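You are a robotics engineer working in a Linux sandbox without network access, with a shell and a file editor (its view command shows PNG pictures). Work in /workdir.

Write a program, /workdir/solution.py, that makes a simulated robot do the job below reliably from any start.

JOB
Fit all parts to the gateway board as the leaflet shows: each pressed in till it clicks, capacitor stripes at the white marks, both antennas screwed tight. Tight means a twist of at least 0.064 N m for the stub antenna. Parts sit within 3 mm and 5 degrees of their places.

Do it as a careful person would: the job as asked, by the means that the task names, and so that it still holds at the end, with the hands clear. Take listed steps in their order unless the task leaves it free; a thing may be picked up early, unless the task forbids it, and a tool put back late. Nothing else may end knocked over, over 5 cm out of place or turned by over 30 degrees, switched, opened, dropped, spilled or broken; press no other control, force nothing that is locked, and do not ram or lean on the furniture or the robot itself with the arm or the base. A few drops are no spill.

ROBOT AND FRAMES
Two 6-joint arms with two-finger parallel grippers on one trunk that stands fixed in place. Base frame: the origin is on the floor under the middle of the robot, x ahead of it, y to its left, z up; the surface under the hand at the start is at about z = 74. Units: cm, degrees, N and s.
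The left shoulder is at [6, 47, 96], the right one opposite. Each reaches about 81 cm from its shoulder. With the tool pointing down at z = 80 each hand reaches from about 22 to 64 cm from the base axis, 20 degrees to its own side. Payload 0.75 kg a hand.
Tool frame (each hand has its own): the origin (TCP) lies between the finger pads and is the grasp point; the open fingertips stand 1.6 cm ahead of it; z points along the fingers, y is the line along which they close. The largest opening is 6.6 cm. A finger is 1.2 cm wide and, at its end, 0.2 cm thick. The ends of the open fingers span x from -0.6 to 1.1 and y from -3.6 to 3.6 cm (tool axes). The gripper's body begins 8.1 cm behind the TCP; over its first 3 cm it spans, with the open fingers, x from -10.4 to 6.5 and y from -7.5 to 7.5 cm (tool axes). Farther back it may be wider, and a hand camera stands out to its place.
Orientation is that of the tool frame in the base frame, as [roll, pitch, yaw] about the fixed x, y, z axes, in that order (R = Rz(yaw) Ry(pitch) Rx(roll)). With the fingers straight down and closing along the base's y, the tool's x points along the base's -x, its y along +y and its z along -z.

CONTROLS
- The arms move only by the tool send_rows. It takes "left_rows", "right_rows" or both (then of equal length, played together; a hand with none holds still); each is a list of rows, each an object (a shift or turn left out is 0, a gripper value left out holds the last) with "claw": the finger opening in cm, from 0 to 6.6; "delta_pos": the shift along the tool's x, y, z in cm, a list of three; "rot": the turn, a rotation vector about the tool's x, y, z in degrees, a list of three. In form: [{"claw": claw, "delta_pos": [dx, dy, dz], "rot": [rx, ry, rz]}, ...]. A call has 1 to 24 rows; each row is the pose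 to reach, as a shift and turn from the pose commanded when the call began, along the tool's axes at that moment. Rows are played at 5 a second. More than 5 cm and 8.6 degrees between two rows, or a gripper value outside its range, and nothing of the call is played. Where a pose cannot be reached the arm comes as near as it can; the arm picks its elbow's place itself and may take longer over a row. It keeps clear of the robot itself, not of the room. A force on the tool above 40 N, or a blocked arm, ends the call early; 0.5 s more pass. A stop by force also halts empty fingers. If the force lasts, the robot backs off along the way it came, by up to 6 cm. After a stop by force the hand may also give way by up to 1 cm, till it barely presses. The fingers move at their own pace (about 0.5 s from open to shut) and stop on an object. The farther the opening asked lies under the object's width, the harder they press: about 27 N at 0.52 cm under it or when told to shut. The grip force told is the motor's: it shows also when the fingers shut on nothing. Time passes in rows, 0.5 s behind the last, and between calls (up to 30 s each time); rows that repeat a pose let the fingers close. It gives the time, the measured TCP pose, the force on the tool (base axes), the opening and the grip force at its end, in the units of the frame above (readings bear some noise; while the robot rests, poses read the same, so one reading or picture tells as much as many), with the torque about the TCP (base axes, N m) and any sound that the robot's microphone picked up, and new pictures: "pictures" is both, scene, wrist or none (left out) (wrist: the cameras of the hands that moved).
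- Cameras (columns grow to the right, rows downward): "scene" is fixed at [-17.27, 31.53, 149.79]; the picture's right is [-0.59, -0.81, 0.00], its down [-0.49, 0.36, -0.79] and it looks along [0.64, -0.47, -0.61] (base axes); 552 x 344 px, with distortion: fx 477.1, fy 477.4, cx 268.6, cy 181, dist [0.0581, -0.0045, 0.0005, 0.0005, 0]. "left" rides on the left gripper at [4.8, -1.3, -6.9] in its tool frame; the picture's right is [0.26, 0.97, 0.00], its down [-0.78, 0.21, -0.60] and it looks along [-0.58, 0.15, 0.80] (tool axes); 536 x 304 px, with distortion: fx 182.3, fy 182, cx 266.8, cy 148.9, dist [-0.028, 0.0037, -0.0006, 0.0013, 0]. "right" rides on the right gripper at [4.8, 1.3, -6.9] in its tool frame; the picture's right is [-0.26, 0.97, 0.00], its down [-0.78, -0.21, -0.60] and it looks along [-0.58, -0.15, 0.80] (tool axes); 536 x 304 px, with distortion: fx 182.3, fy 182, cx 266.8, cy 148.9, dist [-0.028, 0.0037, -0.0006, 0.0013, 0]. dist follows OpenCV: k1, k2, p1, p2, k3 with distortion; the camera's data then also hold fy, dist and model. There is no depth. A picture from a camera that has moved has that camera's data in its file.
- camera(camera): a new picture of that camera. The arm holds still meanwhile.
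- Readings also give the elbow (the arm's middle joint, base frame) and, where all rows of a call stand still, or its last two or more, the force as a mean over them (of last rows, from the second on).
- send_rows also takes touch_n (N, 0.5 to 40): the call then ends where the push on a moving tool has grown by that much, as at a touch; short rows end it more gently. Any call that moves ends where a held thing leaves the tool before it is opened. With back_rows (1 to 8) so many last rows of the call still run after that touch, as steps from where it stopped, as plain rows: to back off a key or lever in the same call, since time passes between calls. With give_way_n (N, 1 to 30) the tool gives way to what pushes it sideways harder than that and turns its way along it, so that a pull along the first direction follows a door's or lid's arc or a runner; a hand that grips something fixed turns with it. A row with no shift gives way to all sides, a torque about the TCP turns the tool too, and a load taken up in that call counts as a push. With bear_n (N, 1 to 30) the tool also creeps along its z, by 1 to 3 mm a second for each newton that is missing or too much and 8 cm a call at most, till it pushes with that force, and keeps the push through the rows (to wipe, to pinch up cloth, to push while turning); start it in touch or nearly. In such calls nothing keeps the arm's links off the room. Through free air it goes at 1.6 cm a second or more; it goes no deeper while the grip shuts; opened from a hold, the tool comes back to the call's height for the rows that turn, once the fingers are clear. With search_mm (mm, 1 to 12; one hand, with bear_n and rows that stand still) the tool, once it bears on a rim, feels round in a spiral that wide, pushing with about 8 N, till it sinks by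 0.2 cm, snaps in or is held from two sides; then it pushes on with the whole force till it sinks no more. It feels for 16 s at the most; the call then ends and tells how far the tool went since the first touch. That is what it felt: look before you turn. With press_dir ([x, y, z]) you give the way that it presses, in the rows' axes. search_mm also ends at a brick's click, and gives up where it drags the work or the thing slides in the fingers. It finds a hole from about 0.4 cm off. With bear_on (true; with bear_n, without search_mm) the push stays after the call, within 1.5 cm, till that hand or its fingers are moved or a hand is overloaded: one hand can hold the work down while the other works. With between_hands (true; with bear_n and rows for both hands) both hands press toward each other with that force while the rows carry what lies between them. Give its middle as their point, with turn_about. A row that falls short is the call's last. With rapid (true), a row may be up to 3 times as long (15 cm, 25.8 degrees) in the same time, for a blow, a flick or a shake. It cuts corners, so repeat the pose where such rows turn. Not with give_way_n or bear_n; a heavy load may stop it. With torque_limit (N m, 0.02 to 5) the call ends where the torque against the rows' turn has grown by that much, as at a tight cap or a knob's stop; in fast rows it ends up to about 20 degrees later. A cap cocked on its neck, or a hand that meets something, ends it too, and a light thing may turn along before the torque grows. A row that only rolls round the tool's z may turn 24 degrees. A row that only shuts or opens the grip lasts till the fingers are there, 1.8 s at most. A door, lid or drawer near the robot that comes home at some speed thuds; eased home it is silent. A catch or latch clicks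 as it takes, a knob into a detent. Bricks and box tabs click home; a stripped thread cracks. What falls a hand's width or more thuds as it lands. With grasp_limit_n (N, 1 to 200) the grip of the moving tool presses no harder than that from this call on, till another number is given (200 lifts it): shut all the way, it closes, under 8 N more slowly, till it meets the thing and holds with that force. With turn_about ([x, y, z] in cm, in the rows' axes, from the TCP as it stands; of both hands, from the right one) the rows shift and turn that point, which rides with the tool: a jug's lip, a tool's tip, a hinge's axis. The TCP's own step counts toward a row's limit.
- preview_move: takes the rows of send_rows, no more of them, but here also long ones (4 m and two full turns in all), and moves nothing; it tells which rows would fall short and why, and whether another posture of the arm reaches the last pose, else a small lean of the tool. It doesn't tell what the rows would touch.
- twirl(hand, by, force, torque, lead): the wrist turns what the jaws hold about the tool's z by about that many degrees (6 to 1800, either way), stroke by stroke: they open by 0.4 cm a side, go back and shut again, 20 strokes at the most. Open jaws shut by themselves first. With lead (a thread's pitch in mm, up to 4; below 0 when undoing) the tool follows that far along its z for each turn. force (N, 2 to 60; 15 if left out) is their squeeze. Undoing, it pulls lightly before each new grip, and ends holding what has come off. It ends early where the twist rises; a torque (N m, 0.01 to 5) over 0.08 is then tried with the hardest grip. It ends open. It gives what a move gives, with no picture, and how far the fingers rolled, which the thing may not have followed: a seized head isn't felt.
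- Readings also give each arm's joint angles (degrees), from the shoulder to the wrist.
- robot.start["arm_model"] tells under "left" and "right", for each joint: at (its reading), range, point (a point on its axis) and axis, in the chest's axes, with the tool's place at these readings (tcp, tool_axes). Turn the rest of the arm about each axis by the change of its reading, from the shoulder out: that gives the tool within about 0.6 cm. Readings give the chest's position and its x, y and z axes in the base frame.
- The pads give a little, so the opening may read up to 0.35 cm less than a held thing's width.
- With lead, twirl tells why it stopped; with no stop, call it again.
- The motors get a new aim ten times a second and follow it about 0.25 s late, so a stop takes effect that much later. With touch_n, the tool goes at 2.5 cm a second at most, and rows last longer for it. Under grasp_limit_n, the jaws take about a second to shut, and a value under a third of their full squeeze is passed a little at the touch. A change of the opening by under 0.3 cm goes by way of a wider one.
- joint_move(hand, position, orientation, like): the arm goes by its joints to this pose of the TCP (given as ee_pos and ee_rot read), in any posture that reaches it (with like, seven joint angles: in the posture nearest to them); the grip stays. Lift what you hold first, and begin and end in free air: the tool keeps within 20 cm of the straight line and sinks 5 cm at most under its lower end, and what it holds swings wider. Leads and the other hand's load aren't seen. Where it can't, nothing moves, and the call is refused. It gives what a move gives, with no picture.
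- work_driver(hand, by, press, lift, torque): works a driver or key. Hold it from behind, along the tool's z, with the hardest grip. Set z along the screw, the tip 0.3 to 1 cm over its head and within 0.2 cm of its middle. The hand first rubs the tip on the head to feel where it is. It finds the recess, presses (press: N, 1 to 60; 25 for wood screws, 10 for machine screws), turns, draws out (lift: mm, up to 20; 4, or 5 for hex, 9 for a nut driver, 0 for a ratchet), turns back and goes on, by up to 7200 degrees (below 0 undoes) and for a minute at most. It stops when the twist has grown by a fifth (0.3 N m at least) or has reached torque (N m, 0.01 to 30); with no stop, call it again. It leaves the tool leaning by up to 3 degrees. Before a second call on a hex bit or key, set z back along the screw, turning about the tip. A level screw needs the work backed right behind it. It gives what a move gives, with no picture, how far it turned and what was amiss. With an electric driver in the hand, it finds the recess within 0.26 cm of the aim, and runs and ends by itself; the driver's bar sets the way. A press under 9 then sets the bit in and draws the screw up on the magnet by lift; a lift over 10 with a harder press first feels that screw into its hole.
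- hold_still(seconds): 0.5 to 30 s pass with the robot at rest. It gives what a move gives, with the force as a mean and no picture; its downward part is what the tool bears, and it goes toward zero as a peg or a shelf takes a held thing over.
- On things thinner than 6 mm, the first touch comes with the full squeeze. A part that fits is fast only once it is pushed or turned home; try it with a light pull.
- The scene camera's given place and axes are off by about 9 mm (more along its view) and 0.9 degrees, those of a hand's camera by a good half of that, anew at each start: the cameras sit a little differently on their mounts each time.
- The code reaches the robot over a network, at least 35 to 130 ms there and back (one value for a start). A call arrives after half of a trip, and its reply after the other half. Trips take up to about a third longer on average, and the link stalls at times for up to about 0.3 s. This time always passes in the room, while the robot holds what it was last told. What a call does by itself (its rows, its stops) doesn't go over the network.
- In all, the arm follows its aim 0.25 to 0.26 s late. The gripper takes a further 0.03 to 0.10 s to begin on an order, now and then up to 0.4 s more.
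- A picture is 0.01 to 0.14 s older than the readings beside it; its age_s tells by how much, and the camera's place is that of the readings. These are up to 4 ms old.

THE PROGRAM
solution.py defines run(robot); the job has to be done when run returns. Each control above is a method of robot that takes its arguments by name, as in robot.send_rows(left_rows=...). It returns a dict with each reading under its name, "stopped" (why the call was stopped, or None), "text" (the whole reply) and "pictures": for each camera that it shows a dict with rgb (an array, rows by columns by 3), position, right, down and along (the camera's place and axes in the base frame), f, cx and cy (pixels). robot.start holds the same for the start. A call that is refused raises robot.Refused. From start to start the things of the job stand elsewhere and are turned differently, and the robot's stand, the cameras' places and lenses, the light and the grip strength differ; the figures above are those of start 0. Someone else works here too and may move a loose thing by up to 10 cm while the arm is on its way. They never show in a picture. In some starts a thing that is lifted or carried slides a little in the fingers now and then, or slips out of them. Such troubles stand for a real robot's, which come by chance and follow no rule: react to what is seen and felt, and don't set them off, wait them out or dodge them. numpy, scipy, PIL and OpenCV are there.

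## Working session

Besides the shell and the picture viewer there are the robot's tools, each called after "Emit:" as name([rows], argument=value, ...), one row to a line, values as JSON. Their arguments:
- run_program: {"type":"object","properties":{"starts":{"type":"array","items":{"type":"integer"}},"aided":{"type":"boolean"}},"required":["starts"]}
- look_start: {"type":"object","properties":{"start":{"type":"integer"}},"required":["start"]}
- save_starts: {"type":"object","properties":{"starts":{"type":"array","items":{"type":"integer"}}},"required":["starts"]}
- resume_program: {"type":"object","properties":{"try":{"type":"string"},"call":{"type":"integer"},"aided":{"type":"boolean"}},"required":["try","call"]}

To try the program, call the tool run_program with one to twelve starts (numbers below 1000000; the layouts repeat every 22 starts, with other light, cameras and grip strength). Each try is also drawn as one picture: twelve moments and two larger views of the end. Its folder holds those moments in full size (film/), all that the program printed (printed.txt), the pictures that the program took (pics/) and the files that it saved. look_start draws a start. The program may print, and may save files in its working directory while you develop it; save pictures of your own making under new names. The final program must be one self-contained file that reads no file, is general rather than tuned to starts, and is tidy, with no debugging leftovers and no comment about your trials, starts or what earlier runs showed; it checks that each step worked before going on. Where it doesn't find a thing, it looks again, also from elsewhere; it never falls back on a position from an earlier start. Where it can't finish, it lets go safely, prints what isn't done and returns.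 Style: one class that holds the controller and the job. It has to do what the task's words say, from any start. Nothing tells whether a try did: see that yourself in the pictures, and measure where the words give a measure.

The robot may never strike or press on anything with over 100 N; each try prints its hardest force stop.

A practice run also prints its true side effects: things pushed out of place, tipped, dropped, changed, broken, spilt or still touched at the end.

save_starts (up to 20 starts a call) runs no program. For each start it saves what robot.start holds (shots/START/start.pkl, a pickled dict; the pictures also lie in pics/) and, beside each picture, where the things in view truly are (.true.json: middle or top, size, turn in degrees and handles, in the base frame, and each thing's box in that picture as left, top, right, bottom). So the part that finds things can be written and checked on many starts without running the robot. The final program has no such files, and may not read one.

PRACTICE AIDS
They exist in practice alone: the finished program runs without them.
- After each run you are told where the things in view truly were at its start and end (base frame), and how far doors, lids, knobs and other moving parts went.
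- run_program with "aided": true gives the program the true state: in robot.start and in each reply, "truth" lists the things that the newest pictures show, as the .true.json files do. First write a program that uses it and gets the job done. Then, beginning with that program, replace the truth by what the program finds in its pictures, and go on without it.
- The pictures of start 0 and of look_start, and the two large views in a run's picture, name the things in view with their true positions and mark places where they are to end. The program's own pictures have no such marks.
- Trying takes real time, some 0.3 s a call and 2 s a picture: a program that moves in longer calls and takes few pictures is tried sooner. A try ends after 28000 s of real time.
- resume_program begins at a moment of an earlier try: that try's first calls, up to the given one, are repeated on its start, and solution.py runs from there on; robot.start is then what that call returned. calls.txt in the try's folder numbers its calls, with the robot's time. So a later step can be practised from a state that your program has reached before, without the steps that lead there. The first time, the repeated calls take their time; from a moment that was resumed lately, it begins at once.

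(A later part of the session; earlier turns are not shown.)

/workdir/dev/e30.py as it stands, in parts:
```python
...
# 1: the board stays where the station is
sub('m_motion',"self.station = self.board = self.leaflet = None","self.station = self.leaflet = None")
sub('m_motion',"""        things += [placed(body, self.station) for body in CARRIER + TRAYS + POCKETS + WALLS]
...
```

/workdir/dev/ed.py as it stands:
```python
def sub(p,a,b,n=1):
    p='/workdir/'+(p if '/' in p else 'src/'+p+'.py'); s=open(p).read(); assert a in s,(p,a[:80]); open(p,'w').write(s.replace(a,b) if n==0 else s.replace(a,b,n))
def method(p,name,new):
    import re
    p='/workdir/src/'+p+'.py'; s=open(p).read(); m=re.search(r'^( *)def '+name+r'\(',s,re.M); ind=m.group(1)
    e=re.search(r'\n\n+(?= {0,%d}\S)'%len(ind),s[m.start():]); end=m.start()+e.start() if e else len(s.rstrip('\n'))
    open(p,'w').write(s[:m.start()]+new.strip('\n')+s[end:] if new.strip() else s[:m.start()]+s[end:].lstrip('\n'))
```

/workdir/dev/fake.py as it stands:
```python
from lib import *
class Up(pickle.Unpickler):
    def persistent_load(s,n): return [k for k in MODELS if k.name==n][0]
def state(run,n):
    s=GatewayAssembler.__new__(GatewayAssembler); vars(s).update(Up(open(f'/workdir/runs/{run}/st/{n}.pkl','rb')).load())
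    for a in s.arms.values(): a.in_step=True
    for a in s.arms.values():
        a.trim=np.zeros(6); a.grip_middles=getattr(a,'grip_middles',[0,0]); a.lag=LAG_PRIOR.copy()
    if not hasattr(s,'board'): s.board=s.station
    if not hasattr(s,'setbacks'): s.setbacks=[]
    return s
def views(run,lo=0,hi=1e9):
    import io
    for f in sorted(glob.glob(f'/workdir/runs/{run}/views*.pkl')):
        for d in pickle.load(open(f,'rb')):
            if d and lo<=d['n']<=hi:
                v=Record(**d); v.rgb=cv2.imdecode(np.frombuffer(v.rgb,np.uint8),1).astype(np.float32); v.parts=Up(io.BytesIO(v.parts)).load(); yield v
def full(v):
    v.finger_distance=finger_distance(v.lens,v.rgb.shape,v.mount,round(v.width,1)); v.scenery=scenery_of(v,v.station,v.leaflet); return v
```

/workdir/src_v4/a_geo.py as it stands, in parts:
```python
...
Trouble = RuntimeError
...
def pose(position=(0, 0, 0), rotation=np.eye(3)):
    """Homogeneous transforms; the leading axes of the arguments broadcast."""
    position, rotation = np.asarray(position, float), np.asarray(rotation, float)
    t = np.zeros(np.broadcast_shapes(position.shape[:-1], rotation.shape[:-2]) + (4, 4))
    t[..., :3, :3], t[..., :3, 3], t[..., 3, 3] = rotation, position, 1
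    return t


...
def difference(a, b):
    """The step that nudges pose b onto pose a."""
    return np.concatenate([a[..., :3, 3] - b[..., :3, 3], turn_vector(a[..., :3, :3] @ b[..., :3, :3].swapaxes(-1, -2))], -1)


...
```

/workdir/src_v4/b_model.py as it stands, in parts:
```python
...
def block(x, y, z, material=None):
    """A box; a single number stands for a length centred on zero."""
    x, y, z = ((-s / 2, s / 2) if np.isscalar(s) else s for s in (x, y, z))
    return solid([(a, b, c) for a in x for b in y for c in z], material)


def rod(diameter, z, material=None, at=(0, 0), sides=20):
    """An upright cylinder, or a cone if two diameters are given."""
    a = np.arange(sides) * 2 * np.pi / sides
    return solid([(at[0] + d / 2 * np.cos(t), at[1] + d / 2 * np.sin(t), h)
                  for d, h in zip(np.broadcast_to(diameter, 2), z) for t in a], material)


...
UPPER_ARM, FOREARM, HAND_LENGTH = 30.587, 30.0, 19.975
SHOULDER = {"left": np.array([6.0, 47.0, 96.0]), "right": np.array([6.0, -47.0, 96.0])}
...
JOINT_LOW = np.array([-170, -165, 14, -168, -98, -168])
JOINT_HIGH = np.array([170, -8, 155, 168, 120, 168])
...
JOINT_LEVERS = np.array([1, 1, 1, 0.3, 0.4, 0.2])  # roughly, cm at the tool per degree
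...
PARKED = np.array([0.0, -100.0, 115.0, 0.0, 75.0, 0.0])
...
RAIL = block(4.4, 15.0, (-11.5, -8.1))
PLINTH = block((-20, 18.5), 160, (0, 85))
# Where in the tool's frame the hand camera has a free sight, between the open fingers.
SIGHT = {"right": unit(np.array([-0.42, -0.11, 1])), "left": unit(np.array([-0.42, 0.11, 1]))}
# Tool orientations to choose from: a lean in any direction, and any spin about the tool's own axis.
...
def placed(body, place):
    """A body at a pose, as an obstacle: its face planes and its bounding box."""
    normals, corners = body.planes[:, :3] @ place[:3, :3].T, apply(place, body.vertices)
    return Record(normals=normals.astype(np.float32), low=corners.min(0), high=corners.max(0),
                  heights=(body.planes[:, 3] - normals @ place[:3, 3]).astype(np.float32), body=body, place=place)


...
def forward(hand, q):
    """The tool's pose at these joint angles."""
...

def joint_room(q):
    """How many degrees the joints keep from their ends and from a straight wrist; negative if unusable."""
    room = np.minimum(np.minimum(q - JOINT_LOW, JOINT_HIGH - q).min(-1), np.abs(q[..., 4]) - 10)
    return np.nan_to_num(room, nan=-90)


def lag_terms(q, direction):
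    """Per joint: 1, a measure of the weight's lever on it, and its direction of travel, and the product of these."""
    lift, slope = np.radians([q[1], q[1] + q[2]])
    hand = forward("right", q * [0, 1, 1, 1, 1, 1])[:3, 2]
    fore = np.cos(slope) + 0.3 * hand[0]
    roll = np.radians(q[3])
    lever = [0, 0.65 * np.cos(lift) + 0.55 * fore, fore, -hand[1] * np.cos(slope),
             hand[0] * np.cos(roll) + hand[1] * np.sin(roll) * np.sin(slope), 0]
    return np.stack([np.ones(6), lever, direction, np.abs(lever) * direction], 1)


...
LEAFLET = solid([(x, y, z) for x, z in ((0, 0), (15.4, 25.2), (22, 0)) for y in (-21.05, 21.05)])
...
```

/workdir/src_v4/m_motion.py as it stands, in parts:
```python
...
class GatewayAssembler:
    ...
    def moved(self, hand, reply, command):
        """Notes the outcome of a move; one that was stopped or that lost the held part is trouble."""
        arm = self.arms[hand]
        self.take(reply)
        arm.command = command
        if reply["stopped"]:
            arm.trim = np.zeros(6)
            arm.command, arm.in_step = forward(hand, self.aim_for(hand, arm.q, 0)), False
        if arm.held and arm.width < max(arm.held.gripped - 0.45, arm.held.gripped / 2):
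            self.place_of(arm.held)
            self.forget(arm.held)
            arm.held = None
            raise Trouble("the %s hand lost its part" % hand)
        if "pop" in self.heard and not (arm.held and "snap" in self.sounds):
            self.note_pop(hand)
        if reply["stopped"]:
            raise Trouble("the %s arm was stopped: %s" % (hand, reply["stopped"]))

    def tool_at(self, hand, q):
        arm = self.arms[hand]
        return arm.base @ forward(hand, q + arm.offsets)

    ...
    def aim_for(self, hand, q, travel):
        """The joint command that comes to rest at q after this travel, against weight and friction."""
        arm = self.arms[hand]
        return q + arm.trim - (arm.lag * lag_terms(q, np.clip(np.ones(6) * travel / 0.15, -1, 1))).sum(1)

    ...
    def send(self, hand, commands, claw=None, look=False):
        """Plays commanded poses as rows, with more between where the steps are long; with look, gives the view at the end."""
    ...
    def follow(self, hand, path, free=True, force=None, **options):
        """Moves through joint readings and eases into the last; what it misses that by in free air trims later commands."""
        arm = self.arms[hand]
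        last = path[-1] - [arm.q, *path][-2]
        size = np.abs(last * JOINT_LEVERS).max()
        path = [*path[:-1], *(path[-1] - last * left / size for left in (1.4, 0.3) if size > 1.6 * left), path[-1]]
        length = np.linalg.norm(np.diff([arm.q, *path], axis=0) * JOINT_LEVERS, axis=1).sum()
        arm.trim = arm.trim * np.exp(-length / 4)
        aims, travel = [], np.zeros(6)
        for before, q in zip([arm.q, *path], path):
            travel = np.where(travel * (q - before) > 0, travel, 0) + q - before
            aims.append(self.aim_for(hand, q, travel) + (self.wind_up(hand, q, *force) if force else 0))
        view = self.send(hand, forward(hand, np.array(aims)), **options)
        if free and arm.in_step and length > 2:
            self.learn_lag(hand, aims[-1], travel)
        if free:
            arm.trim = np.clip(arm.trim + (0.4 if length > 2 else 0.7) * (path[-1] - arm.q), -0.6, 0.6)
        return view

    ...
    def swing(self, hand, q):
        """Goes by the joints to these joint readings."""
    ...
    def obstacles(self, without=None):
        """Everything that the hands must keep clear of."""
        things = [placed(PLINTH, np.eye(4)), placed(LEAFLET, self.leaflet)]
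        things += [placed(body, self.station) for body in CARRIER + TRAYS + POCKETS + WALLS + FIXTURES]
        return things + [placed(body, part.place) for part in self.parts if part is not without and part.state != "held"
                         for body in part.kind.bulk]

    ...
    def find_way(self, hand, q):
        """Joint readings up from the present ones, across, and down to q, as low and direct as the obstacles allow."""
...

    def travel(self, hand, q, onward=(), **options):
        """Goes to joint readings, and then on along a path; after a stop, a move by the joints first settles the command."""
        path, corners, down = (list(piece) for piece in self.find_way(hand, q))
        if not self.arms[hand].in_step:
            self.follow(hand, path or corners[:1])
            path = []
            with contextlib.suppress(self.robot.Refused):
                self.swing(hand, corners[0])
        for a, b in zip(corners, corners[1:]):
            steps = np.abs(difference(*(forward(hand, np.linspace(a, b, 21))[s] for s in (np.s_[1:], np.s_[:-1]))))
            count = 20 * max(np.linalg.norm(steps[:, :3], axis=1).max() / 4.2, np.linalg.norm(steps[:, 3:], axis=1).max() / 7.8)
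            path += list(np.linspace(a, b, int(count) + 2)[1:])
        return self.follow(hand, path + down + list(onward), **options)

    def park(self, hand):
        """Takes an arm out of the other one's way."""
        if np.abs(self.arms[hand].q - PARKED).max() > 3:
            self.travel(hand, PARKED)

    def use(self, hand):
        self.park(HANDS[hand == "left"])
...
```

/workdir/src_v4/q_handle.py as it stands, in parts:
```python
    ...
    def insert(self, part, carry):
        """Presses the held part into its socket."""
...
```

```bash
cd /workdir/dev; cat lib.py | head -40; cat ed.py; grep -n -A12 "^def best_of\|^def sample\|^def project" ../src/a_geo.py; cat ../build.sh; cat x7.py
```

```text
import os,glob; os.environ['OPENBLAS_NUM_THREADS']='1'
exec(''.join(open(f).read() for f in sorted(glob.glob('/workdir/src/[a-y]_*.py'))))
import pickle,json,time
from scipy.optimize import least_squares
np.set_printoptions(precision=3,suppress=True,linewidth=170)
def show(ims,cols,name='a'):
    H=max(i.shape[0] for i in ims);W=max(i.shape[1] for i in ims)
    ims=[cv2.copyMakeBorder(np.ascontiguousarray(i),0,H-i.shape[0],0,W-i.shape[1],0) for i in ims]
    while len(ims)%cols: ims.append(ims[0]*0)
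    cv2.imwrite(f'/workdir/v/{name}.png',np.vstack([np.hstack(ims[i:i+cols]) for i in range(0,len(ims),cols)])[...,::-1])
def big(rgb,s): return cv2.resize(np.clip(rgb,0,255).astype(np.uint8),None,fx=s,fy=s,interpolation=cv2.INTER_CUBIC)
def dots(im,uv,s,c=(255,0,0),r=1,o=(0,0)):
    for u in np.reshape(uv,(-1,2)): cv2.circle(im,tuple((((u-o+.5)*s-.5)*16).round().astype(int).tolist()),int(r*16),c,-1,cv2.LINE_AA,4)
def wire(im,lens,T,body,s,c=(255,0,0),o=(0,0),vis=True):
    eye=inverse(T)[:3,3]; f=body.planes[:,:3]@eye+body.planes[:,3]>0
    for (a,b),sd in zip(body.lines,body.sides):
        if vis and not f[sd].any(): continue
        if f[sd].all() and body.planes[sd[0],:3]@body.planes[sd[1],:3]>.9: continue
        P=apply(T,np.linspace(a,b,12)); P=P[(P[:,2]>.5)&(np.abs(P[:,:2]).max(1)<2.5*P[:,2])]
        if len(P)>1: cv2.polylines(im,[(((project(lens,P)-o+.5)*s-.5)*16).round().astype(np.int32)],False,c,1,cv2.LINE_AA,4)
def load(run,pick=None):
    L=pickle.load(open(f'/workdir/runs/{run}/log.pkl','rb')); V=[]; masks={}
    if 'views' not in L: L['views']=[d for f in sorted(glob.glob(f'/workdir/runs/{run}/views*.pkl')) for d in pickle.load(open(f,'rb'))]
    for d in (L['views'] if pick is None else [L['views'][i] for i in pick]):
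        a=L['arms'][d['hand']]; v=Record(**d)
        if isinstance(v.rgb,bytes): v.rgb=cv2.imdecode(np.frombuffer(v.rgb,np.uint8),1)
        v.rgb=v.rgb.astype(np.float32)
        v.tool=(a['base'] if 'base' in a else pose(a['shift']))@forward(v.hand,v.q+a['offsets']); v.camera=v.tool@a['mount']; k=(v.hand,round(v.width,1))
        if k not in masks: masks[k]=finger_distance(v.lens,v.rgb.shape,a['mount'],k[1])
        v.finger_distance=masks[k]; V.append(v)
    return L,V
def orthos(V,z,x0,x1,y0,y1,res,frame=np.eye(4)):
    X,Y=np.meshgrid(np.arange(x1,x0,-1/res),np.arange(y1,y0,-1/res),indexing='ij'); P=apply(frame,np.stack([X,Y,X*0+z],-1)); best=X*0; out=np.zeros(X.shape+(3,))
    for v in V:
        l=apply(inverse(v.camera),P); uv=project(v.lens,l); d=P-v.camera[:3,3]; w=np.abs(d[...,2])/np.linalg.norm(d,axis=-1)**3*in_picture(v.rgb,uv,1)*(l[...,2]>1)*(sample(v.finger_distance,uv)>1)
        m=w>best; out[m]=sample(v.rgb,uv)[m]; best[m]=w[m]
    return out.clip(0,255).astype(np.uint8)
def revive(L):
    s=GatewayAssembler.__new__(GatewayAssembler); s.station=L['station']; s.leaflet=L.get('leaflet',s.station@pose([22,0,-2.8])); s.arms={h:Record(**{"masks":{},"held":None,"mat_colours":[],**a}) for h,a in L["arms"].items()}; s.parts=[]; s.calibration=L['calibration']; s.rng=np.random.default_rng(0); return s
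def recal(run,verbose=False,dz=0):
def sub(p,a,b,n=1):
    p='/workdir/'+(p if '/' in p else 'src/'+p+'.py'); s=open(p).read(); assert a in s,(p,a[:80]); open(p,'w').write(s.replace(a,b) if n==0 else s.replace(a,b,n))
def method(p,name,new):
    import re
    p='/workdir/src/'+p+'.py'; s=open(p).read(); m=re.search(r'^( *)def '+name+r'\(',s,re.M); ind=m.group(1)
    e=re.search(r'\n\n+(?= {0,%d}\S)'%len(ind),s[m.start():]); end=m.start()+e.start() if e else len(s.rstrip('\n'))
    open(p,'w').write(s[:m.start()]+new.strip('\n')+s[end:] if new.strip() else s[:m.start()]+s[end:].lstrip('\n'))
96:def best_of(score, spread, rounds, count, rng):
97-    """Cross-entropy search about zero for the parameters with the highest score."""
98-    mean, cov = np.zeros(len(spread)), np.diag(np.square(spread))
99-    best, top = mean, -np.inf
100-    for _ in range(rounds):
101-        trial = mean + rng.standard_normal((count, len(spread))) @ np.linalg.cholesky(cov).T
102-        trial[0] = best
103-        value = score(trial)
104-        elite = trial[np.argsort(-value)[:max(8, count // 10)]]
105-        best, top = elite[0], value.max()
106-        cov = 0.3 * cov + 0.7 * (elite - mean).T @ (elite - mean) / len(elite)
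107-        mean = elite.mean(0)
108-    return best, top
--
123:def project(lens, points):
124-    """Pixels of points given in the camera's frame."""
125-    fx, fy, cx, cy, k1, k2, p1, p2, k3 = lens
126-    depth = np.maximum(points[..., 2], 0.3)
127-    x, y = np.clip(points[..., 0] / depth, -3, 3), np.clip(points[..., 1] / depth, -3, 3)
128-    r2 = x * x + y * y
129-    gain = 1 + r2 * (k1 + r2 * (k2 + r2 * k3))
130-    return np.stack([fx * (x * gain + 2 * p1 * x * y + p2 * (r2 + 2 * x * x)) + cx,
131-                     fy * (y * gain + p1 * (r2 + 2 * y * y) + 2 * p2 * x * y) + cy], -1)
132-
133-
134-def sight_lines(lens, pixels):
135-    """Directions in the camera's frame that these pixels look along."""
--
146:def sample(image, pixels):
147-    """The image's values at fractional pixels."""
148-    flat = np.asarray(pixels, np.float32).reshape(-1, 2)
149-    grid = np.resize(flat, (len(flat) // 1024 + 1, 1024, 2))
150-    values = cv2.remap(image, grid, None, cv2.INTER_LINEAR, borderMode=cv2.BORDER_REPLICATE)
151-    return values.reshape(-1, *image.shape[2:])[:len(flat)].reshape(pixels.shape[:-1] + image.shape[2:])
152-
153-
154-def in_picture(image, pixels, margin=3):
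155-    return ((pixels > margin) & (pixels < np.array(image.shape[1::-1]) - 1 - margin)).all(-1)
156-
157-
158-def line_normals(lens, points, directions):
#!/bin/bash
# build.sh [dev scripts...]: with scripts, a development build; without, the final program
cd /workdir
if [ $# -gt 0 ]; then cat src/[a-y]_*.py dev/dbg.py "$@" > solution.py; else cat src/[a-z]_*.py > solution.py; fi
python -m py_compile solution.py && wc -l solution.py
TIME_LIMIT=3000
class Enough(Exception): pass
BAD=[]
def note(s,t):
    log('TROUBLE',t); BAD.append(3 if 'does not go' in str(t) else 0.3 if 'has been moved' in str(t) else 1)
    if sum(BAD)>8.5: raise Enough()
GatewayAssembler.note=note
def run(robot):
    s=GatewayAssembler(Spy(robot))
    try: s.work()
    except Enough: print('ENOUGH')
    except Exception: log(traceback.format_exc()); print('CRASH')
    dump(s)
```

```bash
cd /workdir/dev; python3 - <<'E'
from ed import *
sub('m_motion','''        if reply["stopped"]:
            arm.trim = np.zeros(6)
            arm.command, arm.in_step = forward(hand, self.aim_for(hand, arm.q, 0)), False
''','''        if reply["stopped"] or "out of reach" in reply["text"]:
            self.lose_step(hand)
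''')
sub('m_motion','''    def tool_at(self, hand, q):''','''    def lose_step(self, hand):
        """Notes that the robot's command is no longer known exactly, and guesses it from the readings."""
        arm = self.arms[hand]
        arm.trim = np.zeros(6)
        arm.command, arm.in_step = forward(hand, self.aim_for(hand, arm.q, 0)), False

    def tool_at(self, hand, q):''')
sub('m_motion','''        view = self.send(hand, forward(hand, np.array(aims)), **options)
        if free and''','''        view = self.send(hand, forward(hand, np.array(aims)), **options)
        if np.abs((path[-1] - arm.q) * JOINT_LEVERS).max() > 2.5:
            self.lose_step(hand)
            raise Trouble("the %s arm did not get where it was sent" % hand)
        if free and''')
method('m_motion','travel','''
    def travel(self, hand, q, onward=(), **options):
        """Goes to joint readings, and then on along a path.

        Moves by the joints settle a command that is not known exactly, and take the wrist through its straight pose."""
        path, corners, down = (list(piece) for piece in self.find_way(hand, q))
        if not self.arms[hand].in_step:
            self.follow(hand, path or corners[:1])
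            path = []
            with contextlib.suppress(self.robot.Refused):
                self.swing(hand, corners[0])
        for a, b in zip(corners, corners[1:]):
            if a[4] * b[4] < 0:
                before, after = a + np.outer(np.clip((a[4] - np.sign(a[4]) * np.array([14, -14])) / (a[4] - b[4]), 0, 1), b - a)
                self.follow(hand, path + joint_steps(hand, a, before), free=False)
                self.swing(hand, after)
                path, a = [], after
            path += joint_steps(hand, a, b)
        return self.follow(hand, path + down + list(onward), **options)
''')
method('b_model','joint_room','''
def joint_room(q):
    """How many degrees the joints keep from their ends, from a straight wrist and from the robot's body; negative if unusable."""
    angles = np.radians(np.stack([q[..., 1], q[..., 1] + q[..., 2]], -1))
    ahead = np.cos(angles) @ (UPPER_ARM, FOREARM) * np.cos(np.radians(q[..., 0]))
    body = 4 * (ahead - 0.7 * np.sin(angles) @ (UPPER_ARM, FOREARM) - 5.8)
    room = np.minimum(np.minimum(q - JOINT_LOW, JOINT_HIGH - q).min(-1), np.minimum(np.abs(q[..., 4]) - 10, body))
    return np.nan_to_num(room, nan=-90)


def joint_steps(hand, a, b):
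    """Joint readings from a (left out) to b, each no more than a row from the last."""
    tools = forward(hand, np.linspace(a, b, 21))
    shifts, turns = np.linalg.norm(difference(tools[1:], tools[:-1]).reshape(-1, 2, 3), axis=2).max(0) * 20
    return list(np.linspace(a, b, int(max(shifts / 4.2, turns / 7.8, np.abs(b - a).max() / 11)) + 2)[1:])
''')
sub('b_model','''PLINTH = block((-20, 18.5), 160, (0, 85))
''','''PLINTH = block((-20, 18.5), 160, (0, 85))
COLUMNS = [rod(15, (85, 100), at=shoulder[:2], sides=12) for shoulder in SHOULDER.values()]
''')
sub('m_motion','''things = [placed(PLINTH, np.eye(4)), placed(LEAFLET, self.leaflet)]''','''things = [placed(body, np.eye(4)) for body in [PLINTH, *COLUMNS]] + [placed(LEAFLET, self.leaflet)]''')
E
python3 - <<'E'
import os; os.chdir('/workdir/dev')
import sys; sys.path.insert(0,'.')
from fake import *
for q in ([66,-45,119,-70,53,161],[81,-32,64,-46,56,109],PARKED,[20,-58,125,34,-29,-14]): print(joint_room(np.array(q,float)))
print(len(joint_steps('right',PARKED,np.array([20,-58,125,34,29,-14.]))),joint_steps('right',PARKED,PARKED))
E
```

```text
5.2546534688205675
9.821818318030179
40.0
19.0
8 [array([   0., -100.,  115.,    0.,   75.,    0.])]
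```

```bash
cd /workdir; ls; wc -l src/*; cat build.sh; ls runs | tail -20; df -h /workdir | tail -1
```

```text
__pycache__
build.sh
dev
mont.py
pics
runs
shots
solution.py
src
src_v1
src_v2
src_v3
src_v4
start0
up.py
v
   183 src/a_geo.py
   296 src/b_model.py
   171 src/b_parts.py
   203 src/c_see.py
   438 src/d_fit.py
   107 src/e_plan.py
   302 src/m_motion.py
   173 src/n_calibrate.py
   124 src/o_find.py
   137 src/p_plan.py
   248 src/q_handle.py
    66 src/r_screw.py
   147 src/s_job.py
     4 src/z_run.py
  2599 total
#!/bin/bash
# build.sh [dev scripts...]: with scripts, a development build; without, the final program
cd /workdir
if [ $# -gt 0 ]; then cat src/[a-y]_*.py dev/dbg.py "$@" > solution.py; else cat src/[a-z]_*.py > solution.py; fi
python -m py_compile solution.py && wc -l solution.py
021_start2
021_start5
022_start1
023_start1
024_start3
024_start4
024_start7
024_start9
025_start0
025_start12
025_start2
025_start5
026_start1
026_start10
026_start11
026_start3
026_start4
026_start6
026_start7
026_start8
/dev/vda        252G  4.6G   77G   6% /
```

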